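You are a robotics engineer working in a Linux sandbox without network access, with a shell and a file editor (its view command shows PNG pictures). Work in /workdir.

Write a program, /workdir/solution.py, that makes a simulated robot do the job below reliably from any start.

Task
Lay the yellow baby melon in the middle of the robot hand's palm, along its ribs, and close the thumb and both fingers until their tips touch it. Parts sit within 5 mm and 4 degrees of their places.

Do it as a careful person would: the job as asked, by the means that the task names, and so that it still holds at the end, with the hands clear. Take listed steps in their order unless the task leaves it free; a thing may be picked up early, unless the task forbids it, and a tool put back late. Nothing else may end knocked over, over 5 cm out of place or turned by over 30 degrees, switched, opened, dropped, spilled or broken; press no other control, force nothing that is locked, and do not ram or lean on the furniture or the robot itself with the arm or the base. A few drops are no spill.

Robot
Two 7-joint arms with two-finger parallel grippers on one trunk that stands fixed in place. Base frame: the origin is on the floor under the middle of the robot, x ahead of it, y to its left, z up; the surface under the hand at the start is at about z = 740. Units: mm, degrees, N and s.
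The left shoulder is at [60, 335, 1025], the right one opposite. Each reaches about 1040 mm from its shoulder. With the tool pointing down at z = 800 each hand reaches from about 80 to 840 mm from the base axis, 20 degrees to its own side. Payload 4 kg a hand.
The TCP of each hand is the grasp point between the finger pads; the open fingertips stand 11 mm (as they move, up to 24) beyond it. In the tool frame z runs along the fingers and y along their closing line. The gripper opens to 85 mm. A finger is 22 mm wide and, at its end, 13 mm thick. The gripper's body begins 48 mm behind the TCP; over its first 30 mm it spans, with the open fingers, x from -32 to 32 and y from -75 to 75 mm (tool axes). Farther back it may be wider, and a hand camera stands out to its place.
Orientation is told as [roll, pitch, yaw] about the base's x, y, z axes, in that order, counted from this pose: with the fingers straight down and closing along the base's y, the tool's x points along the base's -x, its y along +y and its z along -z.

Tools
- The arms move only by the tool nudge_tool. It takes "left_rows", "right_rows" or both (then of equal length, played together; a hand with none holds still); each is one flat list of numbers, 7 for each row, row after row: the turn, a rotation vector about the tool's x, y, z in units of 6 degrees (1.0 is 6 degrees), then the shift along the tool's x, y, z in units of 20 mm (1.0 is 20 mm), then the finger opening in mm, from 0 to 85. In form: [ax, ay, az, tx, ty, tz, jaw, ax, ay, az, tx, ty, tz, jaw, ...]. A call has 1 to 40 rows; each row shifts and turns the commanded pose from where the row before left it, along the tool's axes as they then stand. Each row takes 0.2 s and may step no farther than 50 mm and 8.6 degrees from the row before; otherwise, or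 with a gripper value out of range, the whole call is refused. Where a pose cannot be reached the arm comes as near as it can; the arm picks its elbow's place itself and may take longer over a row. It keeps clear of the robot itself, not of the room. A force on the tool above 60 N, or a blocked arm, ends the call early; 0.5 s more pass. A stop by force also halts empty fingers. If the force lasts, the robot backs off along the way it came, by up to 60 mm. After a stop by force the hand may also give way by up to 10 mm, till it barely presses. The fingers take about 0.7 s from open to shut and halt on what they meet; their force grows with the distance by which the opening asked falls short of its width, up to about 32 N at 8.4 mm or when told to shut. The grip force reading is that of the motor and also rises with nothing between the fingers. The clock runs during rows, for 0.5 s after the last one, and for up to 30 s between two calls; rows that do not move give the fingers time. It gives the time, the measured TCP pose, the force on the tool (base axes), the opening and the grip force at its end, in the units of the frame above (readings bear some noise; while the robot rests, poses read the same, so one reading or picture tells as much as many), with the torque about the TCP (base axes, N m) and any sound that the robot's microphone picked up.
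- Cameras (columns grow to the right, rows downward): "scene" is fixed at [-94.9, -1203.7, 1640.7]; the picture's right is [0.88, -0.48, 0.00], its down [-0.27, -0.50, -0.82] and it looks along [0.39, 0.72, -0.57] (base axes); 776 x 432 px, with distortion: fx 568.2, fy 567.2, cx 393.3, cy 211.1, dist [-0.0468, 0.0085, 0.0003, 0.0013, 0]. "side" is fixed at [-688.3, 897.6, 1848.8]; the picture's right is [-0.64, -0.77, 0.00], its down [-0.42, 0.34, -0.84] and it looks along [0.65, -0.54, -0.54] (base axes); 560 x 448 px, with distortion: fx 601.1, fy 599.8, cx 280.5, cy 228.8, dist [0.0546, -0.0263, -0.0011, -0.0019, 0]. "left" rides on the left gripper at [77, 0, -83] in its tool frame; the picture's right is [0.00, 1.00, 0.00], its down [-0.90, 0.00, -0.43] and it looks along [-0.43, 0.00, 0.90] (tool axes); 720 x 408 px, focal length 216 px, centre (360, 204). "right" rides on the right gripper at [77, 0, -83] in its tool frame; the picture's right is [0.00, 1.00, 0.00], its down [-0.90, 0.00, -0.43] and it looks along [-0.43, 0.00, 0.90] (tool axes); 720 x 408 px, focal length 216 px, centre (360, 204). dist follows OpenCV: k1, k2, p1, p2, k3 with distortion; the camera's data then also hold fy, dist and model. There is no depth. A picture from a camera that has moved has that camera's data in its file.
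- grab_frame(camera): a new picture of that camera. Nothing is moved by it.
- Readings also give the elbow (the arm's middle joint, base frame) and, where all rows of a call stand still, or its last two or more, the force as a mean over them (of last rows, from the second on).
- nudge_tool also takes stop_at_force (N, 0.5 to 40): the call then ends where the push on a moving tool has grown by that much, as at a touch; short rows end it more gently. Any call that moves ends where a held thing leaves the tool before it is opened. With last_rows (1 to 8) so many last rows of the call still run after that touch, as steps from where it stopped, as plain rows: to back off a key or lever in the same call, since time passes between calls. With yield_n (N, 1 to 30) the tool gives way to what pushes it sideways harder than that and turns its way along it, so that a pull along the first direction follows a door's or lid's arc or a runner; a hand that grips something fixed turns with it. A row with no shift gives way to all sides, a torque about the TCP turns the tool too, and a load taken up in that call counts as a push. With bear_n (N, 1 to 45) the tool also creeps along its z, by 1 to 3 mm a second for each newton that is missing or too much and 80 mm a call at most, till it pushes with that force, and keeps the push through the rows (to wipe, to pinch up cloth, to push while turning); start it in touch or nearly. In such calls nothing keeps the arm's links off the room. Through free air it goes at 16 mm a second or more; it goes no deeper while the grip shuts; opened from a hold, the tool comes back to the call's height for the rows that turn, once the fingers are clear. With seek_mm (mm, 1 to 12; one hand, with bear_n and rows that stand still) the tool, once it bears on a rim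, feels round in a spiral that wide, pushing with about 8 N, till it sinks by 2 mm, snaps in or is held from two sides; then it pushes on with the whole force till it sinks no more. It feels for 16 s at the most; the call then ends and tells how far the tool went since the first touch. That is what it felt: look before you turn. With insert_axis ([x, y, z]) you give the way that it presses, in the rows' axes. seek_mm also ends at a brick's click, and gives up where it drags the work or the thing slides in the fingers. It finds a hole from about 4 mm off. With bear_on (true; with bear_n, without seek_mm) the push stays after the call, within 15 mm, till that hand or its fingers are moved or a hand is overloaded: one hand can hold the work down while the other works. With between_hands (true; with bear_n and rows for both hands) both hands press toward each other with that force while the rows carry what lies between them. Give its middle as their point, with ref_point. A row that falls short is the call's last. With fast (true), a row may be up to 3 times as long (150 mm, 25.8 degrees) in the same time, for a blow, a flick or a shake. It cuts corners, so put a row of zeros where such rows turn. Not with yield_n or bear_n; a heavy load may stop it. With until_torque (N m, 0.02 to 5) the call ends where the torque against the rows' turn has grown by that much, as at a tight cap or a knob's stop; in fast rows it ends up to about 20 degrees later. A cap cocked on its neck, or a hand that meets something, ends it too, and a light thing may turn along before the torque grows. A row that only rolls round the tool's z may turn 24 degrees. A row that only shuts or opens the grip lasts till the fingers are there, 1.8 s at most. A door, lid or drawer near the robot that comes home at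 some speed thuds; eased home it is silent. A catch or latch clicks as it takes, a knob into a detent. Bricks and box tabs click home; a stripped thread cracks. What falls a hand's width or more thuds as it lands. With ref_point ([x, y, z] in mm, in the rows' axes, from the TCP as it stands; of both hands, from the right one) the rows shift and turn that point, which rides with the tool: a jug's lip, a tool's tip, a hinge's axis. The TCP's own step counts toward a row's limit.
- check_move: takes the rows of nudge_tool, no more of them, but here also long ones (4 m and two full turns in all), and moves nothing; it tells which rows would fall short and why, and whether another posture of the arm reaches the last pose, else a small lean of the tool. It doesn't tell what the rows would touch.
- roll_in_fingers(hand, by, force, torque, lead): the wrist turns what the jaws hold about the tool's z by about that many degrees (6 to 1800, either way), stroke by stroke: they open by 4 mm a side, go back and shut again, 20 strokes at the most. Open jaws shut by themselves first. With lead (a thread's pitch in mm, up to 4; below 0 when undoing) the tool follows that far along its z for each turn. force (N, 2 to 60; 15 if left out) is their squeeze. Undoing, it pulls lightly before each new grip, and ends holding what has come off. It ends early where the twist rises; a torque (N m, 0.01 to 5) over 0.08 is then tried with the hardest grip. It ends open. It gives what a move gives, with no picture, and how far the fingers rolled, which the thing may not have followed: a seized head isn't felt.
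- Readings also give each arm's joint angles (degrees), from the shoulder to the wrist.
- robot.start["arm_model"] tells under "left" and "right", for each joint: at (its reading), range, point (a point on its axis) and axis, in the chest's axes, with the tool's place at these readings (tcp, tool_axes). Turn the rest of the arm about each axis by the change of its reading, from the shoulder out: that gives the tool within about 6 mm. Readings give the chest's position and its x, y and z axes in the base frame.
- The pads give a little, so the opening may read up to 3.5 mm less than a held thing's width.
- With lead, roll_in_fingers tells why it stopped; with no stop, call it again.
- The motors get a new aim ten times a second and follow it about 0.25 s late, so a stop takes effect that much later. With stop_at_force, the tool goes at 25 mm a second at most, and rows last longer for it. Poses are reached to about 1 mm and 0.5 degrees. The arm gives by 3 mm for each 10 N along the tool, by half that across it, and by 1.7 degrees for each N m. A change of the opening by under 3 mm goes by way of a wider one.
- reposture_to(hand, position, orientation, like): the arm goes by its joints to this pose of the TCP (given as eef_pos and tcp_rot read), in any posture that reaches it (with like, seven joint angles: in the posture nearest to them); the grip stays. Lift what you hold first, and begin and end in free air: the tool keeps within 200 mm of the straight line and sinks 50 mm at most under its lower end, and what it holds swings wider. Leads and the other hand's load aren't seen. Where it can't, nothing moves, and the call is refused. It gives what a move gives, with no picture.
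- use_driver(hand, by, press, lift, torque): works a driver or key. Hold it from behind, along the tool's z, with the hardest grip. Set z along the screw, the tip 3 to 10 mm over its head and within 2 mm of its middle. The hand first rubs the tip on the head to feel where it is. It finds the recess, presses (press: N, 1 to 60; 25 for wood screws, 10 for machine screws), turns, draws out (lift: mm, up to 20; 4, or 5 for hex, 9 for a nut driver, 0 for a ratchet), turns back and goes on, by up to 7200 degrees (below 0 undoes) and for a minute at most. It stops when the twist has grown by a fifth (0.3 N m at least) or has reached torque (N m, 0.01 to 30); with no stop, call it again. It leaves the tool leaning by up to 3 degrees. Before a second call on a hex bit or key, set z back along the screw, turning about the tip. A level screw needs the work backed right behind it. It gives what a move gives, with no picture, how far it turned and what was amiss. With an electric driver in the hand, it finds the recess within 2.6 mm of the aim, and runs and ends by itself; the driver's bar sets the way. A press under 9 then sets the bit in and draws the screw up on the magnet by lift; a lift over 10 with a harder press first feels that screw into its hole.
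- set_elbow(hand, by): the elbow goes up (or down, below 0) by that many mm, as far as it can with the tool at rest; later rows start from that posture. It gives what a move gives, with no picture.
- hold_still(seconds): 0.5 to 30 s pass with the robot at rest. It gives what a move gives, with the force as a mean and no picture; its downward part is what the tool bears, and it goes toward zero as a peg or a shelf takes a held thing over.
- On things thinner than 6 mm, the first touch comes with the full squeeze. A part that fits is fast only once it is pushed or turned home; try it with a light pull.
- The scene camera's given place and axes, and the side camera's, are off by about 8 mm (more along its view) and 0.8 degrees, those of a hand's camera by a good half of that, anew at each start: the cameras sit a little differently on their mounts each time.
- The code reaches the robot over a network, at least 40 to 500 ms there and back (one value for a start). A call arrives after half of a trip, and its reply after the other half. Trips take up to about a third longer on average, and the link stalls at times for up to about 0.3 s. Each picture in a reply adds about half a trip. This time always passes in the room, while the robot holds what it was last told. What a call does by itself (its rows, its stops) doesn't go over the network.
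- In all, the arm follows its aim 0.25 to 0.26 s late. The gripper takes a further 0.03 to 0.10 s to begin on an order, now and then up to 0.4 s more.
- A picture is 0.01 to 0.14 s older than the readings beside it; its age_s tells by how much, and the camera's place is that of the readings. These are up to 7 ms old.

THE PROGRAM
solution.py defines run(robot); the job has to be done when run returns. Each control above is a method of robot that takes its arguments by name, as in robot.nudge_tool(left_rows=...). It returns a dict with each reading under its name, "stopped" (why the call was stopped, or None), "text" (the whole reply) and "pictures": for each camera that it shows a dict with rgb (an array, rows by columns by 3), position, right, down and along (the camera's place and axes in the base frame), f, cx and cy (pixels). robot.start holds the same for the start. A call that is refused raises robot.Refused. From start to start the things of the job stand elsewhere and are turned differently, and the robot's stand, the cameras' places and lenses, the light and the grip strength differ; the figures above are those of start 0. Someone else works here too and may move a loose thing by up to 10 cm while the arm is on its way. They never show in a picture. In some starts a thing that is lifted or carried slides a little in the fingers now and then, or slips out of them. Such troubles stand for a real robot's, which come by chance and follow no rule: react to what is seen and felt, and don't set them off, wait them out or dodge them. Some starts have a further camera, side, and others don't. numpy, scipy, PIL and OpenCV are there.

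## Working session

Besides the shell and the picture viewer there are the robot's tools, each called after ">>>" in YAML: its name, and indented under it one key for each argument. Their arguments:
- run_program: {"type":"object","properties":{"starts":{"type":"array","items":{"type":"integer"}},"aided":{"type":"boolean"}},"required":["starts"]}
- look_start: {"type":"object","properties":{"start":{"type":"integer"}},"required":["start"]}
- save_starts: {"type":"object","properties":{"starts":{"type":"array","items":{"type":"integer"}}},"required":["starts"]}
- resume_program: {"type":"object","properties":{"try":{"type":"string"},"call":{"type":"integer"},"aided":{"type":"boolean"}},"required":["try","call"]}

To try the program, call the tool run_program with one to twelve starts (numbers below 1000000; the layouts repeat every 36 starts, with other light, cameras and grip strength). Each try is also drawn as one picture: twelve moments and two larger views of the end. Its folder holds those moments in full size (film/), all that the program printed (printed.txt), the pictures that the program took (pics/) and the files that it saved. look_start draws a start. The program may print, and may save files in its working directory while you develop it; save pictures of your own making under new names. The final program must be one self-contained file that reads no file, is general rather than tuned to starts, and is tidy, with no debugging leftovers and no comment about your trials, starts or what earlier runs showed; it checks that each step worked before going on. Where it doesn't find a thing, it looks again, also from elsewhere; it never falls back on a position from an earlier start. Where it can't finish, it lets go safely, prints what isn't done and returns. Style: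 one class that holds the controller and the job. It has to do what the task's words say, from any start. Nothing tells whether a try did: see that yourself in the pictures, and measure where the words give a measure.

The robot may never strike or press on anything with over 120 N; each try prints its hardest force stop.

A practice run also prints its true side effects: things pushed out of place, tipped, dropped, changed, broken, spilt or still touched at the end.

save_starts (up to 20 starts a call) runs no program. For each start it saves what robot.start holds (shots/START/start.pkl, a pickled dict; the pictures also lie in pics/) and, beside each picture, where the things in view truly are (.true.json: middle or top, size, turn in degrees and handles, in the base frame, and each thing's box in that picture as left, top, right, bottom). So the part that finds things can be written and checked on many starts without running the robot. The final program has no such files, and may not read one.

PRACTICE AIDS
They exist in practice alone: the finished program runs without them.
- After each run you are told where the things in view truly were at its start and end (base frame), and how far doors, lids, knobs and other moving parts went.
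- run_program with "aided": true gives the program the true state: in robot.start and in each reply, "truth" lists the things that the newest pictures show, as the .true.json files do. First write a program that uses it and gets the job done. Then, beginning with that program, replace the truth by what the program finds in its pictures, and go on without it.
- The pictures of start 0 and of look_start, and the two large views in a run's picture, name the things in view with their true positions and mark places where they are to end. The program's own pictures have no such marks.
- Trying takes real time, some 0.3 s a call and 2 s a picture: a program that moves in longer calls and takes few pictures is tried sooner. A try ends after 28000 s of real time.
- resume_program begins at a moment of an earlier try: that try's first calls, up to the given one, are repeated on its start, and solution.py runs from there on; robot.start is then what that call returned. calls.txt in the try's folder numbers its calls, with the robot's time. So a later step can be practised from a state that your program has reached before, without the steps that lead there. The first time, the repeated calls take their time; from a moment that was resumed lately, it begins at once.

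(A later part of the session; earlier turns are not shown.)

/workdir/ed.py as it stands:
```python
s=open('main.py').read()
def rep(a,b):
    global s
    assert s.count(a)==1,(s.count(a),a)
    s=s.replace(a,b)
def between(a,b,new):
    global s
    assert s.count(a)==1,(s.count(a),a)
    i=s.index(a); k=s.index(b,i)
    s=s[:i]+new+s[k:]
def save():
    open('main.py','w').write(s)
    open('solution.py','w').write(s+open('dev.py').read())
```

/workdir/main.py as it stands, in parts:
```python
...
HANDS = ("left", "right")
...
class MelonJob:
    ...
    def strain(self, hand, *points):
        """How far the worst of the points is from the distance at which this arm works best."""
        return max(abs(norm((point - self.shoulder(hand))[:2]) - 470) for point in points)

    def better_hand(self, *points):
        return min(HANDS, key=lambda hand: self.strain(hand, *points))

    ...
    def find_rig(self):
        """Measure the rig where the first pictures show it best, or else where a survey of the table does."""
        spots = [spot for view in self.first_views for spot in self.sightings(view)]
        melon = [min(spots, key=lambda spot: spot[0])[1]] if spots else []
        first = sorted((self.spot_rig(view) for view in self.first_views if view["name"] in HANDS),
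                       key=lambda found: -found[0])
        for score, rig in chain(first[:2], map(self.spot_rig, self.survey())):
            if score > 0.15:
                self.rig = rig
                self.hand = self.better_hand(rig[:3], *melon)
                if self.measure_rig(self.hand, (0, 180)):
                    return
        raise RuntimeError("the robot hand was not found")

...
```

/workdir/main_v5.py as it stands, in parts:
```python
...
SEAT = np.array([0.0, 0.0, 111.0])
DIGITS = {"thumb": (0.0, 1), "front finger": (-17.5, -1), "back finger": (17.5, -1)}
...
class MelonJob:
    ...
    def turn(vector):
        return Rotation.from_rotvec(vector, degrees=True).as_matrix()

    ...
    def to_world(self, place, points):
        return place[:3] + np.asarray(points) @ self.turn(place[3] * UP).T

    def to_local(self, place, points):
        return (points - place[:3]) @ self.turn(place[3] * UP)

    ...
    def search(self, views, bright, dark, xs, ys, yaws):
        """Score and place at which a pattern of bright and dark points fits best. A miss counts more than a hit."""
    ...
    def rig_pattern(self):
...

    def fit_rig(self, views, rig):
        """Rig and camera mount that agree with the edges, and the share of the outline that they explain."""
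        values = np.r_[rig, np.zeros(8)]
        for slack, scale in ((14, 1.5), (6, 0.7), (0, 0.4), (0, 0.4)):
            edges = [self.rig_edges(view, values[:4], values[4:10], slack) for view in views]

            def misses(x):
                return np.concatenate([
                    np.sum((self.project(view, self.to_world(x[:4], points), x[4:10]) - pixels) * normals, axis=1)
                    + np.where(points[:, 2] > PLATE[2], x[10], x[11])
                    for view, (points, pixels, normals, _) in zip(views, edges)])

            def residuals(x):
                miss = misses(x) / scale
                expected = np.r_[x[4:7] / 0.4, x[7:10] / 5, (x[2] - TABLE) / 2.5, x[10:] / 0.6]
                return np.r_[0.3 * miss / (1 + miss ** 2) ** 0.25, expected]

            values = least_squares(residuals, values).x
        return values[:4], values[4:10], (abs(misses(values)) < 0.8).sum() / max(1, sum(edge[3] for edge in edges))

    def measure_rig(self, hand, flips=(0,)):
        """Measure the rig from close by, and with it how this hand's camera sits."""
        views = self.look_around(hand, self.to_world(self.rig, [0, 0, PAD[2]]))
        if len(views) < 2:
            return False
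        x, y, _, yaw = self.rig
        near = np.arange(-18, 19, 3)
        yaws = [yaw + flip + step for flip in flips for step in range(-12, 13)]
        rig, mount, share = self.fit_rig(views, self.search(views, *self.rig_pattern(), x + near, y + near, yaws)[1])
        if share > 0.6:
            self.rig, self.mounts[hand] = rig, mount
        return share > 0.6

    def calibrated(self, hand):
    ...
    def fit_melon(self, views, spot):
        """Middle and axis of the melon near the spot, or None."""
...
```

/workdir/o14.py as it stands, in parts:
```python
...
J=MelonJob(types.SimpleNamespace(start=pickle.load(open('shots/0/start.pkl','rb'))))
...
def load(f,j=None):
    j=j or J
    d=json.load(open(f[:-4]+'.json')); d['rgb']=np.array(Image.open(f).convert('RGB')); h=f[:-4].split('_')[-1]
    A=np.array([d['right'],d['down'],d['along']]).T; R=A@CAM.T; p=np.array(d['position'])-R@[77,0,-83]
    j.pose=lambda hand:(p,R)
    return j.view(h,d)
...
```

```bash
cd /workdir && python - <<'E'
from ed import *
rep('''    def fit_rig(self, views, rig):
        """Rig and camera mount that agree with the edges, and the share of the outline that they explain."""
        values = np.r_[rig, np.zeros(8)]
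''','''    def fit_rig(self, views, rig, advance):
        """Rig and camera mount that agree with the edges, and the share of the outline that they explain.

        The fit begins with the camera sitting `advance` farther along its view than it is said to.
        """
        values = np.r_[rig, np.zeros(5), advance, 0, 0]
''')
rep("x[7:10] / 5, (x[2]","x[7:10] / [5, 5, 10], (x[2]")
rep('''        rig, mount, share = self.fit_rig(views, self.search(views, *self.rig_pattern(), x + near, y + near, yaws)[1])
''','''        rough = self.search(views, *self.rig_pattern(), x + near, y + near, yaws)[1]
        fits = [self.fit_rig(views, rough, advance) for advance in (0, 11, -11, 22, -22)]
        rig, mount, share = max(fits, key=lambda fit: fit[2])
''')
save()
E
cp main_v5.py solution.py
cat > o16.py <<'E'
from o14 import *
import time
R={(370,-120):[0,2,3,12,14,24,27],(370,-70):[1,7,21],(370,-170):[4,5,16,33],(370,-220):[13],(370,-20):[19],(420,-70):[11,32],(420,-120):[15,17,23,25],(420,-170):[22,26,28],(420,-20):[18,30,31],(470,-220):[6,8],(470,-70):[9,10,20],(470,-170):[29],(470,-120):[34,35]}
C={l:np.array(c) for c,ls in R.items() for l in ls}
rng=np.random.default_rng(int(sys.argv[1]))
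ds=sorted(glob.glob('runs/019_*')+glob.glob('runs/02[01]_*'))[int(sys.argv[1])::2]
for d in ds:
    s=int(d.split('start')[1]); fs=sorted(f for f in glob.glob(d+'/pics/*.png') if '000_' not in f)[2:5]
    for pert in (0,1):
        views=[load(f) for f in fs]
        off=rng.normal(size=3)*[4,4,12]*pert; rot=rng.normal(size=3)*0.4*pert
        for v in views: v['origin']=v['origin']-v['axes']@off; v['axes']=v['axes']@J.turn(rot)
        near=np.arange(-18,19,3); c=C[s%36]+rng.uniform(-8,8,2)
        sc,r=J.search(views,*J.rig_pattern(),c[0]+near,c[1]+near,[f+a for f in (0,180) for a in range(-12,13)])
        t=time.process_time()
        fits=[J.fit_rig(views,r,a) for a in (0,11,-11,22,-22)]
        rig,mount,share=max(fits,key=lambda f:f[2])
        print(s,off.round(),rig-np.r_[C[s%36],740,0],mount,np.array([f[2] for f in fits]),round(time.process_time()-t,1),flush=True)
E
(OMP_NUM_THREADS=1 python o16.py 0 > a0.txt &  OMP_NUM_THREADS=1 python o16.py 1 > a1.txt; wait); cat a0.txt a1.txt
```

```text
108 [ 0. -0.  0.] [ 1.24 -0.25  0.17  0.21] [ 0.13 -0.02  0.1  -1.78  0.28 10.91] [0.98 0.98 0.98 0.98 0.99] 4.5
108 [-3. -5. -7.] [ 1.26 -0.2   0.12  0.02] [ 0.18  0.5   0.27 -2.77 -4.58  4.15] [0.99 0.99 0.99 0.99 0.99] 4.0
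110 [-0. -0.  0.] [ 0.4  -0.13  1.35  0.11] [-0.08 -0.11 -0.21  2.44  1.58  2.25] [1. 1. 1. 1. 1.] 3.7
110 [ 4.  0. -9.] [ 0.41 -0.12  1.24  0.03] [ 0.15  0.01 -0.22  6.22  1.33 -6.66] [1.   1.   1.   0.52 1.  ] 4.8
112 [-0.  0.  0.] [-0.08  0.27  0.64 -0.  ] [ 0.04  0.21 -0.1   2.46 -0.98  5.45] [0.99 0.99 0.99 0.99 0.99] 4.3
112 [-5.  6. 16.] [-0.08  0.26  0.66  0.09] [-0.25  0.12 -0.08 -2.6   5.39 21.06] [0.99 0.99 0.64 0.99 0.65] 4.8
114 [0. 0. 0.] [-0.51 -0.38  0.27 -0.  ] [-0.2  -0.05  0.04 -2.87  5.15  7.75] [1.   1.   1.   0.99 0.5 ] 4.4
114 [  2.   3. -14.] [-0.48 -0.5   0.13  0.33] [-0.04  0.14  0.16 -1.    7.44 -6.4 ] [1. 1. 1. 1. 1.] 4.4
116 [ 0. -0.  0.] [-0.66 -0.31  0.52  0.33] [-0.15  0.03 -0.13  2.34 -0.8  12.14] [0.98 0.98 0.52 0.98 0.98] 4.5
116 [ 4. -2. 22.] [-0.69 -0.38  0.63 -0.03] [ 0.13  0.12 -0.18  7.04 -4.4  32.25] [0.49 0.53 0.47 0.97 0.48] 5.4
118 [ 0. -0. -0.] [-0.4   0.84  1.11  0.34] [-0.07  0.16  0.18 -0.23 -1.55 13.2 ] [1.   1.   0.99 1.   0.99] 4.3
118 [-3.  7. -3.] [-0.34  0.75  0.88  0.56] [-0.52  0.25  0.27 -2.72  5.81 10.92] [1. 1. 1. 1. 1.] 3.9
120 [ 0. -0. -0.] [-0.33  1.22  0.42 -0.39] [-0.12 -0.4  -0.22 -5.72  0.6   7.1 ] [0.99 0.99 0.99 0.99 0.99] 4.1
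120 [ 3. -5. -9.] [-0.24  1.31  0.44 -0.77] [-0.18  0.07 -0.09 -0.59 -3.87 -0.35] [0.98 0.98 0.98 0.98 0.98] 3.9
122 [-0.  0.  0.] [-0.24 -1.04  1.2   0.09] [ 0.18  0.   -0.04 -0.85  3.73  6.9 ] [1. 1. 1. 1. 1.] 4.3
122 [3. 3. 1.] [-0.22 -1.06  1.09  0.37] [0.44 0.11 0.04 2.2  5.73 7.29] [0.99 0.99 0.99 0.99 0.99] 3.8
124 [ 0. -0. -0.] [-0.57  0.04  0.39  0.05] [-0.11 -0.08 -0.13 -0.4  -3.04  0.54] [1. 1. 1. 1. 1.] 3.9
124 [ 4.  6. 14.] [-0.42  0.05 -0.47  0.13] [ 0.33 -0.34 -0.27  2.56 -0.2  13.17] [0.99 0.99 0.99 0.99 0.66] 4.2
126 [ 0.  0. -0.] [-0.75 -0.12  0.92  0.32] [-0.09 -0.31 -0.24 -0.19 -3.48 12.73] [1.   1.   1.   1.   0.58] 4.2
126 [ 0. -3. -6.] [-0.85 -0.13  1.04  0.07] [-0.05 -0.03 -0.18  1.37 -6.64  6.43] [1.   1.   1.   1.   0.53] 3.9
128 [-0.  0. -0.] [0.34 0.87 1.13 0.12] [-0.05  0.39  0.19  4.1   3.29  0.81] [1. 1. 1. 1. 1.] 3.7
128 [-6.  7. 11.] [ 0.32  0.86  1.06 -0.19] [-0.39  0.26  0.1  -1.45 10.36 11.73] [1. 1. 1. 1. 1.] 4.2
130 [-0. -0.  0.] [-1.29 -1.17  1.52  0.13] [0.04 0.42 0.19 7.59 7.5  1.06] [1. 1. 1. 1. 1.] 4.1
130 [-1. -2.  6.] [-1.3  -1.14  1.56  0.13] [0.15 0.1  0.06 5.73 5.52 6.47] [0.99 0.99 0.99 0.99 0.99] 4.2
132 [-0.  0. -0.] [-0.05 -1.76  0.95  0.19] [-0.03  0.25  0.09  2.84  1.34 14.4 ] [0.99 0.99 0.99 0.99 0.99] 4.0
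132 [ 2. -3. -7.] [-0.03 -1.75  0.89  0.04] [ 0.4   0.07 -0.06  4.51 -2.19  6.17] [0.99 0.99 0.99 0.99 0.99] 4.5
134 [-0.  0. -0.] [-0.19 -0.45  0.23  0.25] [-0.16 -0.02  0.01  4.93  1.35 22.53] [1.   0.99 0.99 1.   0.64] 4.3
134 [ 2. -1.  7.] [-0.2  -0.43  0.26  0.54] [-0.15  0.14  0.08  7.81  0.69 28.86] [0.99 0.96 0.64 0.98 0.39] 5.8
136 [-0. -0.  0.] [-0.51 -0.2   1.3   0.14] [ 0.14 -0.02 -0.03 -3.67 -0.15  3.74] [0.98 0.98 0.98 0.98 0.98] 3.6
136 [ -4.  -3. -18.] [-0.46 -0.25  1.45  0.61] [ -0.1   -0.31   0.03  -8.72  -2.15 -12.87] [0.98 0.98 0.98 0.41 0.98] 4.5
138 [-0. -0. -0.] [-0.16 -0.48  0.25  0.12] [-0.02  0.07 -0.04 -0.95 -2.5  -6.74] [0.99 0.99 0.99 0.99 0.99] 3.0
138 [ 1. -2. 31.] [-0.33 -0.49  0.4  -0.03] [-0.02  0.28 -0.02  1.25 -4.3  21.96] [0.96 0.96 0.64 0.96 0.64] 3.8
140 [-0.  0.  0.] [ 0.69 -0.36  1.1   0.12] [-0.12  0.01  0.06 -3.2  -1.81 -3.55] [0.99 0.99 0.99 0.99 0.99] 3.5
140 [-2. -4. -4.] [ 0.72 -0.37  1.11  0.39] [-0.07 -0.15  0.07 -5.48 -5.89 -7.52] [0.99 0.99 0.99 0.99 0.99] 3.7
142 [-0.  0.  0.] [ 0.95 -0.52  0.77 -0.46] [ 0.13 -0.14 -0.13 -2.94 -2.57 -8.39] [1. 1. 1. 1. 1.] 3.7
142 [-3. -5. 17.] [ 0.92 -0.48  0.91 -0.44] [ 0.05 -0.08 -0.04 -5.44 -7.1   8.37] [1. 1. 1. 1. 1.] 3.3
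109 [0. 0. 0.] [-0.53 -1.95  0.5   0.42] [-0.02  0.34  0.24 -1.13 -3.6  10.37] [0.99 1.   0.99 1.   0.99] 4.5
109 [1. 1. 0.] [-0.53 -1.95  0.49  0.4 ] [-0.16  0.51  0.3   0.9  -2.07 11.05] [1.   1.   0.99 1.   1.  ] 4.2
111 [ 0. -0. -0.] [-0.48 -1.    0.58  0.24] [ 0.3  -0.09 -0.04 -1.07 -7.33  4.26] [0.98 0.98 0.98 0.98 0.98] 3.9
111 [-11.  -8.  -2.] [ -0.5   -0.98   0.66 180.12] [  0.5   -0.25  -0.02 -11.62 -14.7    1.86] [0.43 0.51 0.74 0.51 0.97] 4.7
113 [-0.  0.  0.] [-1.68 -0.65  1.27  0.35] [-0.18  0.1   0.1  -1.64 -2.19  5.8 ] [0.98 0.98 0.98 0.98 0.98] 4.3
113 [-5. -3. -1.] [-1.67 -0.67  1.26  0.28] [ 0.1   0.06  0.1  -6.23 -5.39  4.69] [1.   1.   1.   1.   0.99] 4.4
115 [0. 0. 0.] [-0.36  0.42  0.88  0.52] [ 0.15 -0.    0.04  1.06 -0.08  2.56] [0.99 0.99 0.99 1.   1.  ] 4.4
115 [  4.  -0. -15.] [-0.33  0.44  0.83  0.47] [  0.26   0.04   0.02   4.4   -0.35 -11.74] [1. 1. 1. 1. 1.] 5.9
117 [ 0. -0.  0.] [ 0.11 -1.27  0.8   0.3 ] [-0.13 -0.04  0.03 -6.36 -0.94  4.78] [1. 1. 1. 1. 1.] 4.4
117 [-3.  3.  3.] [ 0.14 -1.26  0.82  0.77] [-0.38  0.08  0.2  -9.18  2.49  8.38] [1. 1. 1. 1. 1.] 4.4
119 [ 0.  0. -0.] [-0.81  1.18  0.36  0.51] [-0.1   0.16  0.13  0.38 -0.    4.16] [1. 1. 1. 1. 1.] 4.2
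119 [ 2.  2. 11.] [-0.81  1.14  0.33  0.58] [-0.2   0.23  0.18  2.09  1.93 14.36] [1. 1. 1. 1. 1.] 4.2
121 [-0.  0. -0.] [-0.69  0.45  1.04 -0.17] [-0.39  0.07 -0.16 -1.26  2.15  9.65] [0.99 0.98 0.99 0.99 0.99] 4.2
121 [  5.   2. -11.] [-0.49  0.41  0.38  0.2 ] [-0.11 -0.23 -0.29  1.98  1.88 -0.44] [0.99 0.99 0.99 0.99 0.99] 4.5
123 [-0.  0.  0.] [-0.59  0.07  0.39 -0.03] [-0.03 -0.09 -0.13 -3.56 -5.58  7.41] [0.99 0.99 0.99 0.99 0.48] 4.3
123 [  6.  -6. -30.] [-0.51  0.04  0.46  0.54] [ -0.01  -0.49  -0.16   0.53 -10.8  -20.43] [0.42 0.51 1.   0.4  1.  ] 5.1
125 [-0. -0. -0.] [-1.69  0.42  1.26 -0.09] [-0.1   0.48  0.12 -0.92  1.46 12.03] [1.   0.99 0.99 0.99 0.99] 3.9
125 [-1. -4.  0.] [-1.79  0.5   1.43 -0.72] [ 0.23  0.57  0.04 -1.01 -2.78 11.42] [1.   1.   1.   1.   0.99] 4.0
127 [ 0. -0. -0.] [-0.4  -0.71  0.26  0.05] [ 0.11 -0.17 -0.18  2.71 -1.4   0.57] [1. 1. 1. 1. 1.] 3.4
127 [-4. -4. -5.] [-0.43 -0.69  0.37 -0.2 ] [-0.19 -0.02 -0.11 -0.19 -3.56 -3.34] [0.99 0.99 0.99 0.99 0.99] 3.8
129 [ 0. -0. -0.] [-0.42 -0.23  0.98  0.24] [-0.3  -0.12 -0.13 -0.34  1.99  0.21] [1. 1. 1. 1. 1.] 3.9
129 [-2. -1. -1.] [-0.42 -0.22  1.    0.17] [-0.32 -0.17 -0.15 -2.5   1.61 -0.57] [1. 1. 1. 1. 1.] 4.1
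131 [-0. -0.  0.] [-1.01  0.39  0.39 -0.15] [-0.09  0.16  0.05 -2.29 -0.01 -1.27] [1. 1. 1. 1. 1.] 3.9
131 [  0.   4. -14.] [-1.03  0.28  0.25  0.36] [  0.07   0.23   0.2   -2.27   2.69 -14.29] [1.   1.   1.   0.33 1.  ] 4.6
133 [ 0.  0. -0.] [-0.62 -0.75  1.02  0.46] [-0.15 -0.23 -0.08  0.63 -1.89  3.63] [1. 1. 1. 1. 1.] 4.1
133 [-4.  7. 24.] [-0.66 -0.8   0.98  0.74] [-0.04 -0.32 -0.06 -3.8   4.03 26.16] [0.63 1.   0.63 1.   0.63] 3.8
135 [ 0. -0. -0.] [-0.05  0.65  0.28 -0.19] [-0.03  0.01 -0.13 -2.83 -1.47 -2.63] [1. 1. 1. 1. 1.] 3.9
135 [-5. -2. -2.] [-0.07  0.62  0.35 -0.09] [ 0.07 -0.03 -0.1  -7.34 -3.32 -5.33] [0.99 0.99 1.   0.99 0.99] 3.4
137 [-0. -0. -0.] [-0.74  0.45  1.21  0.31] [ 0.17  0.01 -0.05  0.34 -6.89  7.73] [1.   1.   0.47 0.46 1.  ] 4.9
137 [  2.  -2. -24.] [-0.69  0.28  1.28  0.77] [  0.16   0.06   0.09   1.64  -7.93 -15.48] [0.42 0.43 1.   0.46 1.  ] 3.9
139 [-0.  0. -0.] [-0.52 -1.44  1.23 -0.23] [  0.23  -0.1   -0.08  -1.63   0.46 -11.96] [1.   1.   1.   0.46 1.  ] 3.5
139 [ 2. -1.  4.] [-0.53 -1.43  1.22 -0.31] [ 0.31 -0.06 -0.08  0.66 -1.12 -8.52] [1. 1. 1. 1. 1.] 3.2
141 [-0. -0.  0.] [0.19 0.63 1.1  0.35] [-0.16 -0.27 -0.02 -3.05  3.86 12.95] [0.98 0.98 0.98 0.98 0.98] 3.3
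141 [ -4.   0. -16.] [0.24 0.59 0.98 0.06] [-0.14 -0.37 -0.12 -6.81  4.02 -2.7 ] [0.99 0.99 0.99 0.98 0.99] 4.0
143 [-0.  0. -0.] [ 0.96 -0.67  0.61  0.14] [ 0.09 -0.02  0.13  3.29  3.17  1.92] [1. 1. 1. 1. 1.] 3.5
143 [-7.  3. 10.] [ 0.92 -0.68  0.59 -0.04] [ 0.16 -0.05  0.08 -3.24  5.25 11.65] [1. 1. 1. 1. 1.] 3.7
```

```bash
cd /workdir && python - <<'E'
from ed import *
rep('''        if share > 0.6:
            self.rig, self.mounts[hand] = rig, mount
        return share > 0.6
''','''        if share < 0.65:
            return False
        self.mounts[hand] = mount
        yaw = self.search(views, *self.rig_pattern(), rig[:1], rig[1:2], rig[3] + np.array(flips))[1][3]
        self.rig = np.r_[rig[:3], yaw]
        return True
''')
save()
E
cp main_v5.py solution.py
cat > o17.py <<'E'
from o14 import *
R={(370,-120):[0,2,3,12,14,24,27],(370,-70):[1,7,21],(370,-170):[4,5,16,33],(370,-220):[13],(370,-20):[19],(420,-70):[11,32],(420,-120):[15,17,23,25],(420,-170):[22,26,28],(420,-20):[18,30,31],(470,-220):[6,8],(470,-70):[9,10,20],(470,-170):[29],(470,-120):[34,35]}
C={l:np.array(c) for c,ls in R.items() for l in ls}
END={108:(369,-121,0),109:(369,-70,0),110:(370,-120,179),111:(372,-122,-178),112:(370,-170,0),113:(366,-171,0),114:(468,-221,0),115:(369,-69,0),116:(471,-220,0),117:(470,-71,0),118:(469,-71,0),119:(421,-70,0),120:(369,-121,0),121:(371,-220,1),122:(370,-122,0),123:(418,-120,0),124:(371,-170,0),125:(420,-120,0),126:(420,-20,1),127:(369,-20,-1),128:(468,-69,-1),129:(370,-71,0),130:(420,-171,1),131:(421,-121,0),132:(370,-120,0),133:(420,-121,0),135:(368,-120,1),136:(420,-169,0),137:(469,-171,1),138:(420,-20,0),139:(419,-21,0),140:(420,-69,-1),141:(369,-170,0),142:(471,-121,0),143:(469,-120,0)}
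rng=np.random.default_rng(1)
ds=sorted(glob.glob('runs/019_*')+glob.glob('runs/02[01]_*'))[int(sys.argv[1])::2]
for d in ds:
    s=int(d.split('start')[1]); fs=sorted(f for f in glob.glob(d+'/pics/*.png') if '000_' not in f)
    if s not in END: continue
    hand=fs[2][:-4].split('_')[-1]; c=C[s%36]
    J.angles=dict.fromkeys(DIGITS,0.0)
    # flip robustness
    views=[load(f) for f in fs[2:5]]; off=rng.choice([-1,1],3)*[10,10,8]
    for v in views: v['origin']=v['origin']-v['axes']@off
    J.mounts={}; J.rig=np.r_[c+rng.uniform(-8,8,2),740,rng.choice([0,180])]; J.look_around=lambda *a:views
    ok=J.measure_rig(hand,(0,180)); r1=J.rig-np.r_[c,740,0]
    views=[load(f) for f in fs[2:5]]; J.mounts={}; J.rig=np.r_[c,740,0.]; J.measure_rig(hand,(0,180))
    out=''
    if fs[-1][:-4].endswith(hand):
        vs=[load(f) for f in fs[-3:]]; m=J.fit_melon(vs,J.to_world(J.rig,SEAT))
        J.angles=dict.fromkeys(DIGITS,81.0)
        r2,mt,sh=J.fit_rig(vs,J.rig,J.mounts[hand][5])
        out=f"local {J.to_local(J.rig,m[0])} true {np.array(END[s][:2])-c} melon err {m[0][:2]-END[s][:2]} refit {r2-np.r_[c,740,0]} {sh:.2f}"
    print(s,ok,r1.round(1),'rig',J.rig-np.r_[c,740,0],out,flush=True)
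E
(OMP_NUM_THREADS=1 python o17.py 0 > a0.txt &  OMP_NUM_THREADS=1 python o17.py 1 > a1.txt; wait); sort a0.txt a1.txt
```

```text
108 True [  1.2  -0.3  -0.  360.2] rig [ 1.24 -0.27  0.13  0.18] local [ -0.74  -0.89 109.36] true [-1 -1] melon err [ 1.5  -0.16] refit [1.   0.26 0.54 0.21] 0.72
109 True [ -0.5  -2.    0.4 360.4] rig [-0.53 -1.95  0.48  0.42] local [ -0.28   0.33 108.99] true [-1  0] melon err [ 0.19 -1.62] refit [-0.48 -1.82  0.48  0.32] 0.72
110 True [ 0.3 -0.2  1.5  0. ] rig [ 0.4  -0.13  1.35  0.11] local [  0.01   0.56 109.24] true [0 0] melon err [0.41 0.43] refit [ 0.34 -0.15  0.45  0.29] 0.77
111 True [-0.5 -0.9  0.7  0.2] rig [-0.48 -0.99  0.59  0.24] local [  2.05  -1.67 108.79] true [ 2 -2] melon err [-0.42 -0.65] refit [-0.26 -0.88  0.61  0.16] 0.76
112 True [0.  0.3 0.2 0.1] rig [-0.09  0.26  0.66 -0.01] local [  0.06  -0.36 109.59] true [0 0] melon err [-0.03 -0.1 ] refit [0.1  0.27 0.02 0.11] 0.79
113 True [-1.6 -0.7  1.   0.4] rig [-1.67 -0.66  1.25  0.35] local [ -2.52  -1.04 109.45] true [-4 -1] melon err [-0.19 -0.72] refit [-1.13 -0.68  0.66  0.35] 0.78
114 True [ -0.6  -0.4   0.5 360. ] rig [-0.51 -0.39  0.29 -0.01] local [ -1.1   -0.81 109.57] true [-2 -1] melon err [ 0.39 -0.21] refit [-0.79 -0.38 -0.9  -0.03] 0.69
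115 True [ -0.4   0.4   1.  360.5] rig [-0.36  0.41  0.89  0.53] local [ -0.03   1.18 109.44] true [-1  1] melon err [0.61 0.59] refit [-0.29  0.06  0.12  0.74] 0.75
116 True [-0.7 -0.3  0.7  0.3] rig [-0.66 -0.31  0.51  0.34] local [  1.72  -0.21 108.86] true [1 0] melon err [ 0.06 -0.51] refit [-0.37 -0.28 -0.41  0.39] 0.79
117 True [ 0.1 -1.3  0.9  0.4] rig [ 0.1  -1.26  0.84  0.3 ] local [  0.69  -0.56 109.49] true [ 0 -1] melon err [ 0.79 -0.81] refit [ 0.05 -1.34  0.39  0.29] 0.68
118 True [-0.3  0.8  0.9  0.4] rig [-0.41  0.82  1.07  0.36] local [ -0.97  -0.77 109.17] true [-1 -1] melon err [-0.37  1.04] refit [-0.28  0.8   0.31  0.31] 0.71
119 True [-0.8  1.2  0.2  0.5] rig [-0.8   1.19  0.37  0.51] local [  0.96   0.4  109.73] true [1 0] melon err [-0.85  1.6 ] refit [-0.85  1.03  0.74  0.46] 0.76
120 True [ -0.3   1.1   0.2 359.6] rig [-0.33  1.21  0.41 -0.4 ] local [ -1.18  -0.91 109.33] true [-1 -1] melon err [-0.51  1.31] refit [-0.29  1.15  0.75 -0.4 ] 0.70
121 True [ -0.5   0.5   0.5 359.9] rig [-0.7   0.45  1.04 -0.16] local [  0.82   0.05 109.25] true [1 0] melon err [-0.87  0.49] refit [-0.76  0.4   0.2  -0.15] 0.76
122 True [ -0.3  -1.    1.3 360.1] rig [-0.24 -1.03  1.2   0.1 ] local [  0.34  -1.68 109.  ] true [ 0 -2] melon err [ 0.1  -0.71] refit [-0.05 -1.22  0.46  0.1 ] 0.73
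123 True [ -0.6   0.    0.5 360. ] rig [-0.59  0.08  0.38 -0.03] local [ -1.84  -0.76 108.68] true [-2  0] melon err [-0.43 -0.68] refit [-0.5  -0.04  0.28  0.12] 0.75
124 True [ -0.5   0.1  -0.  360. ] rig [-0.56  0.04  0.38  0.05] local [  1.7   -0.32 108.83] true [1 0] melon err [ 0.14 -0.28] refit [-0.64 -0.16  1.11  0.19] 0.83
125 True [ -1.7   0.4   1.1 359.9] rig [-1.69  0.42  1.25 -0.1 ] local [ -0.02  -0.08 108.7 ] true [0 0] melon err [-1.72  0.34] refit [-1.66  0.51  0.52 -0.23] 0.71
126 True [ -0.8  -0.2   1.2 360.3] rig [-0.76 -0.12  0.95  0.32] local [ -0.21  -0.16 109.47] true [0 0] melon err [-0.97 -0.28] refit [-0.63 -0.29  0.34  0.61] 0.74
127 True [ -0.4  -0.7   0.4 360. ] rig [-0.4  -0.7   0.23  0.05] local [ -0.74  -0.53 109.27] true [-1  0] melon err [-0.13 -1.22] refit [-0.52 -1.11  0.15  0.25] 0.74
128 True [  0.4   0.8   1.  360.1] rig [0.33 0.87 1.14 0.13] local [ -1.17   0.58 109.05] true [-2  1] melon err [1.16 0.45] refit [0.71 0.57 0.46 0.09] 0.71
129 True [ -0.4  -0.2   0.9 360.2] rig [-0.42 -0.23  1.    0.24] local [  0.43  -1.61 108.93] true [ 0 -1] melon err [ 0.02 -0.84] refit [-0.23 -0.52  1.01  0.51] 0.78
130 True [ -1.2  -1.2   1.3 360.1] rig [-1.29 -1.17  1.52  0.13] local [  0.6   -0.38 109.  ] true [ 0 -1] melon err [-0.7  -0.55] refit [-0.72 -1.09  0.07  0.07] 0.73
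131 True [ -1.    0.4   0.4 359.8] rig [-1.01  0.39  0.39 -0.15] local [  0.97  -0.91 109.6 ] true [ 1 -1] melon err [-1.04  0.48] refit [-0.81  0.25  0.16 -0.23] 0.73
132 True [ -0.1  -1.7   1.2 360.2] rig [-0.06 -1.76  0.97  0.19] local [  0.31   0.77 109.05] true [0 0] melon err [ 0.25 -0.98] refit [ 0.28 -1.75  0.46  0.06] 0.71
133 True [ -0.7  -0.8   1.3 360.4] rig [-0.63 -0.75  1.05  0.47] local [ -0.1   -0.97 109.38] true [ 0 -1] melon err [-0.72 -0.72] refit [-1.1  -0.94  0.73  0.55] 0.73
135 True [ -0.1   0.6   0.5 359.8] rig [-0.05  0.66  0.27 -0.19] local [ -1.3    0.36 109.21] true [-2  0] melon err [0.65 1.03] refit [-0.21  0.79  0.16 -0.04] 0.76
136 True [ -0.5  -0.2   1.5 360.1] rig [-0.51 -0.19  1.3   0.13] local [ -0.09   0.39 109.58] true [0 1] melon err [-0.6 -0.8] refit [-0.32 -0.18  0.49  0.25] 0.78
137 True [ -0.8   0.5   1.  360.3] rig [-0.74  0.45  1.19  0.31] local [ -0.59  -0.65 109.48] true [-1 -1] melon err [-0.33  0.8 ] refit [-0.73  0.22  0.16  0.41] 0.73
138 True [ -0.2  -0.5   0.1 360.1] rig [-0.14 -0.49  0.24  0.11] local [ -0.27  -0.13 109.03] true [0 0] melon err [-0.41 -0.63] refit [-0.36 -0.76  1.05  0.26] 0.75
139 True [-0.6 -1.4  1.4 -0.2] rig [-0.53 -1.44  1.25 -0.24] local [ -0.75  -0.9  109.28] true [-1 -1] melon err [-0.28 -1.34] refit [-0.42 -1.62  0.6  -0.13] 0.73
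140 True [ 0.7 -0.3  1.2  0.2] rig [ 0.69 -0.36  1.1   0.12] local [  0.52   0.38 109.11] true [0 1] melon err [ 1.21 -0.98] refit [ 0.84 -0.71  0.63  0.06] 0.74
141 False [-4.6  2.2  0.   0. ] rig [0.19 0.63 1.1  0.35] local [  0.2   -0.51 109.74] true [-1  0] melon err [1.4  0.12] refit [0.64 0.15 0.25 0.43] 0.74
142 True [ 1.  -0.5  0.7 -0.5] rig [ 0.95 -0.52  0.78 -0.47] local [  1.16  -0.79 109.68] true [ 1 -1] melon err [ 1.1  -0.32] refit [ 1.14 -0.48  1.03 -0.46] 0.73
143 True [  0.9  -0.7   0.6 360.2] rig [ 0.95 -0.67  0.63  0.15] local [  0.09  -0.61 109.64] true [-1  0] melon err [ 2.05 -1.28] refit [ 1.09 -1.28  0.33  0.16] 0.71
```

```bash
cd /workdir && python - <<'E'
from ed import *
rep('''            if score > 0.15:
                self.rig = rig
                self.hand = self.better_hand(rig[:3], *melon)
                if self.measure_rig(self.hand, (0, 180)):
                    return
''','''            if score < 0.15:
                continue
            self.rig = rig
            for hand in sorted(HANDS, key=lambda hand: self.strain(hand, rig[:3], *melon)):
                if self.measure_rig(hand, (0, 180)):
                    self.hand = hand
                    return
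''')
save()
E
grep -n "self.hand" main.py | head -20; tail -3 solution.py
```

```text
39:        self.hand = None
145:        if self.grip is not None and hand == self.hand:
507:                    self.hand = hand
615:            if self.strain(self.hand, spot) > 200 and self.calibrated(hand):
616:                self.hand = hand
617:            views = self.look_around(self.hand, spot)
643:        misses = self.shortfall(self.tangent_planes(self.look(self.hand), self.melon[0]), *self.melon)
676:        position, rotation = self.pose(self.hand)
732:        options = [(cost + 2 * (hand != self.hand), hand, way) for cost, hand, way in options
741:                    self.hand = hand
746:        return 42 < self.state[f"{self.hand}_opening"] < 62
769:        if self.move(self.hand, way[:3], step=5, stop_at_force=4):
770:            self.move(self.hand, way[3:], step=4, stop_at_force=6)
771:            spot = spot + self.pose(self.hand)[0] - way[2][0]
772:        self.back_out(self.hand, way)
777:        hand = self.hand
800:        hand = self.hand
816:        hand, balls = self.hand, self.tool_balls(self.hand)
832:        position, rotation = self.pose(self.hand)
833:        self.move(self.hand, [(np.r_[position[:2], max(position[2], TABLE + 190)], rotation)], step=10, still=8)
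    except Exception:
        traceback.print_exc(); say(traceback.format_exc())
    print("t", job.state["time"], "calls", Spy.n, "pics", Spy.pics)
```

>>> run_program:
  starts: [134,143,132,138,127,113]
  aided: true

```text
start 134: the program ran to its end; ended at 269 s after 138 calls; force stops 0; side effects: none; picture: runs/022_start134/film.png
truly, at the start (base frame, mm): baby melon middle [330.0, 124.0, 767.0], turned -14.0 degrees; robot back finger middle [437.0, -250.0, 826.0], turned to -0.0 degrees (shut 0.0, open 96.0); robot front finger middle [402.0, -250.0, 826.0], turned to -0.0 degrees (shut 0.0, open 96.0); robot thumb middle [420.0, -90.0, 826.0], turned to -0.0 degrees (shut 0.0, open 96.0); melon rest middle [390.0, 80.0, 744.0], turned -90.0 degrees; leaflet middle [725.0, -326.0, 873.0], turned -84.0 degrees
truly, at the end (base frame, mm): baby melon middle [422.0, -169.0, 851.0], turned 0.0 degrees; robot front finger middle [402.0, -211.0, 851.0], turned to 81.5 degrees (shut 0.0, open 96.0); robot back finger middle [437.0, -211.0, 851.0], turned to 81.0 degrees (shut 0.0, open 96.0); robot thumb middle [420.0, -129.0, 851.0], turned to 80.3 degrees (shut 0.0, open 96.0)
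truly, parts that move: robot back finger turns from 0 (shut) to 96 (open) degrees: -0 at the start, -0 to 81.1 on the way, 81 at the end; robot front finger turns from 0 (shut) to 96 (open) degrees: -0 at the start, -0 to 81.6 on the way, 81.5 at the end; robot thumb turns from 0 (shut) to 96 (open) degrees: -0 at the start, -0 to 80.9 on the way, 80.3 at the end
The melon lies in the palm, and the thumb and both fingers touch it.
t 268.9 calls 138 pics 16

start 143: the program ran to its end; ended at 266 s after 134 calls; force stops 0; side effects: none; picture: runs/022_start143/film.png
truly, at the start (base frame, mm): baby melon middle [672.0, 35.0, 766.0], turned 49.0 degrees; robot back finger middle [487.0, -200.0, 826.0], turned to -0.0 degrees (shut 0.0, open 96.0); robot front finger middle [452.0, -200.0, 826.0], turned to -0.0 degrees (shut 0.0, open 96.0); robot thumb middle [470.0, -40.0, 826.0], turned to -0.0 degrees (shut 0.0, open 96.0); melon rest middle [567.0, 82.0, 744.0], turned -78.0 degrees; leaflet middle [707.0, -419.0, 873.0], turned -89.0 degrees
truly, at the end (base frame, mm): baby melon middle [470.0, -120.0, 850.0], turned 0.0 degrees; robot front finger middle [452.0, -161.0, 851.0], turned to 80.7 degrees (shut 0.0, open 96.0); robot back finger middle [487.0, -161.0, 851.0], turned to 80.8 degrees (shut 0.0, open 96.0)
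truly, parts that move: robot back finger turns from 0 (shut) to 96 (open) degrees: -0 at the start, -0 to 81 on the way, 80.8 at the end; robot front finger turns from 0 (shut) to 96 (open) degrees: -0 at the start, -0 to 80.8 on the way, 80.7 at the end; robot thumb turns from 0 (shut) to 96 (open) degrees: -0 at the start, -0 to 80.9 on the way, 80.6 at the end
The melon lies in the palm, and the thumb and both fingers touch it.
t 265.9 calls 134 pics 16

start 132: the program ran to its end; ended at 288 s after 140 calls; force stops 0; side effects: none; picture: runs/022_start132/film.png
truly, at the start (base frame, mm): baby melon middle [468.0, 21.0, 766.0], turned 84.0 degrees; robot back finger middle [387.0, -200.0, 826.0], turned to -0.0 degrees (shut 0.0, open 96.0); robot front finger middle [352.0, -200.0, 826.0], turned to -0.0 degrees (shut 0.0, open 96.0); leaflet middle [607.0, -377.0, 873.0], turned -83.0 degrees; robot thumb middle [370.0, -40.0, 826.0], turned to -0.0 degrees (shut 0.0, open 96.0); melon rest middle [316.0, 45.0, 744.0], turned -87.0 degrees
truly, at the end (base frame, mm): baby melon middle [367.0, -122.0, 850.0], turned 179.0 degrees; leaflet middle [607.0, -377.0, 873.0], turned -83.0 degrees; robot front finger middle [352.0, -162.0, 851.0], turned to 79.7 degrees (shut 0.0, open 96.0); robot back finger middle [387.0, -161.0, 851.0], turned to 80.4 degrees (shut 0.0, open 96.0)
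truly, parts that move: robot back finger turns from 0 (shut) to 96 (open) degrees: -0 at the start, -0 to 80.6 on the way, 80.4 at the end; robot front finger turns from 0 (shut) to 96 (open) degrees: -0 at the start, -0 to 79.9 on the way, 79.7 at the end; robot thumb turns from 0 (shut) to 96 (open) degrees: -0 at the start, -0 to 81.7 on the way, 81.6 at the end
The melon lies in the palm, and the thumb and both fingers touch it.
t 288.2 calls 140 pics 16

start 138: the program ran to its end; ended at 312 s after 142 calls; force stops 0; side effects: none; picture: runs/022_start138/film.png
truly, at the start (base frame, mm): baby melon middle [356.0, 114.0, 767.0], turned -110.0 degrees; robot back finger middle [437.0, -100.0, 826.0], turned to -0.0 degrees (shut 0.0, open 96.0); robot front finger middle [402.0, -100.0, 826.0], turned to -0.0 degrees (shut 0.0, open 96.0); leaflet middle [703.0, -161.0, 873.0], turned -72.0 degrees; robot thumb middle [420.0, 60.0, 826.0], turned to -0.0 degrees (shut 0.0, open 96.0); melon rest middle [390.0, 230.0, 744.0], turned -90.0 degrees
truly, at the end (base frame, mm): baby melon middle [420.0, -20.0, 851.0], turned 0.0 degrees; melon rest middle [390.0, 230.0, 744.0], turned -90.0 degrees
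truly, parts that move: robot back finger turns from 0 (shut) to 96 (open) degrees: -0 at the start, -0 to 81.2 on the way, 81 at the end; robot front finger turns from 0 (shut) to 96 (open) degrees: -0 at the start, -0 to 81 on the way, 80.9 at the end; robot thumb turns from 0 (shut) to 96 (open) degrees: -0 at the start, -0 to 81.1 on the way, 80.7 at the end
The melon lies in the palm, and the thumb and both fingers touch it.
t 312.1 calls 142 pics 16

start 127: the program ran to its end; ended at 292 s after 139 calls; force stops 0; side effects: none; picture: runs/022_start127/film.png
truly, at the start (base frame, mm): baby melon middle [332.0, 118.0, 767.0], turned -2.0 degrees; robot back finger middle [387.0, -100.0, 826.0], turned to -0.0 degrees (shut 0.0, open 96.0); robot front finger middle [352.0, -100.0, 826.0], turned to -0.0 degrees (shut 0.0, open 96.0); robot thumb middle [370.0, 60.0, 826.0], turned to -0.0 degrees (shut 0.0, open 96.0); melon rest middle [340.0, 230.0, 744.0], turned -90.0 degrees; leaflet middle [617.0, -357.0, 873.0], turned -93.0 degrees
truly, at the end (base frame, mm): baby melon middle [370.0, -20.0, 851.0], turned 1.0 degrees; leaflet middle [617.0, -357.0, 873.0], turned -93.0 degrees; melon rest middle [340.0, 230.0, 744.0], turned -90.0 degrees
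truly, parts that move: robot back finger turns from 0 (shut) to 96 (open) degrees: -0 at the start, -0 to 81.1 on the way, 81 at the end; robot front finger turns from 0 (shut) to 96 (open) degrees: -0 at the start, -0 to 80.6 on the way, 80.6 at the end; robot thumb turns from 0 (shut) to 96 (open) degrees: -0 at the start, -0 to 81.5 on the way, 80.9 at the end
The melon lies in the palm, and the thumb and both fingers touch it.
t 292.4 calls 139 pics 16

start 113: the program ran to its end; ended at 354 s after 160 calls; force stops 0; side effects: none; picture: runs/022_start113/film.png
truly, at the start (base frame, mm): baby melon middle [274.0, 30.0, 767.0], turned -131.0 degrees; robot back finger middle [387.0, -250.0, 826.0], turned to -0.0 degrees (shut 0.0, open 96.0); robot thumb middle [370.0, -90.0, 826.0], turned to -0.0 degrees (shut 0.0, open 96.0); robot front finger middle [352.0, -250.0, 826.0], turned to -0.0 degrees (shut 0.0, open 96.0); melon rest middle [340.0, 80.0, 744.0], turned -90.0 degrees
truly, at the end (base frame, mm): baby melon middle [369.0, -172.0, 851.0], turned 0.0 degrees; robot front finger middle [352.0, -212.0, 851.0], turned to 79.8 degrees (shut 0.0, open 96.0); robot back finger middle [387.0, -212.0, 851.0], turned to 80.2 degrees (shut 0.0, open 96.0); robot thumb middle [370.0, -129.0, 851.0], turned to 81.8 degrees (shut 0.0, open 96.0)
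truly, parts that move: robot back finger turns from 0 (shut) to 96 (open) degrees: -0 at the start, -0 to 80.4 on the way, 80.2 at the end; robot thumb turns from 0 (shut) to 96 (open) degrees: -0 at the start, -0 to 81.9 on the way, 81.8 at the end; robot front finger turns from 0 (shut) to 96 (open) degrees: -0 at the start, -0 to 80 on the way, 79.8 at the end
The melon does not lie right in the palm yet.
The melon lies in the palm, and the thumb and both fingers touch it.
t 353.8 calls 160 pics 21
```

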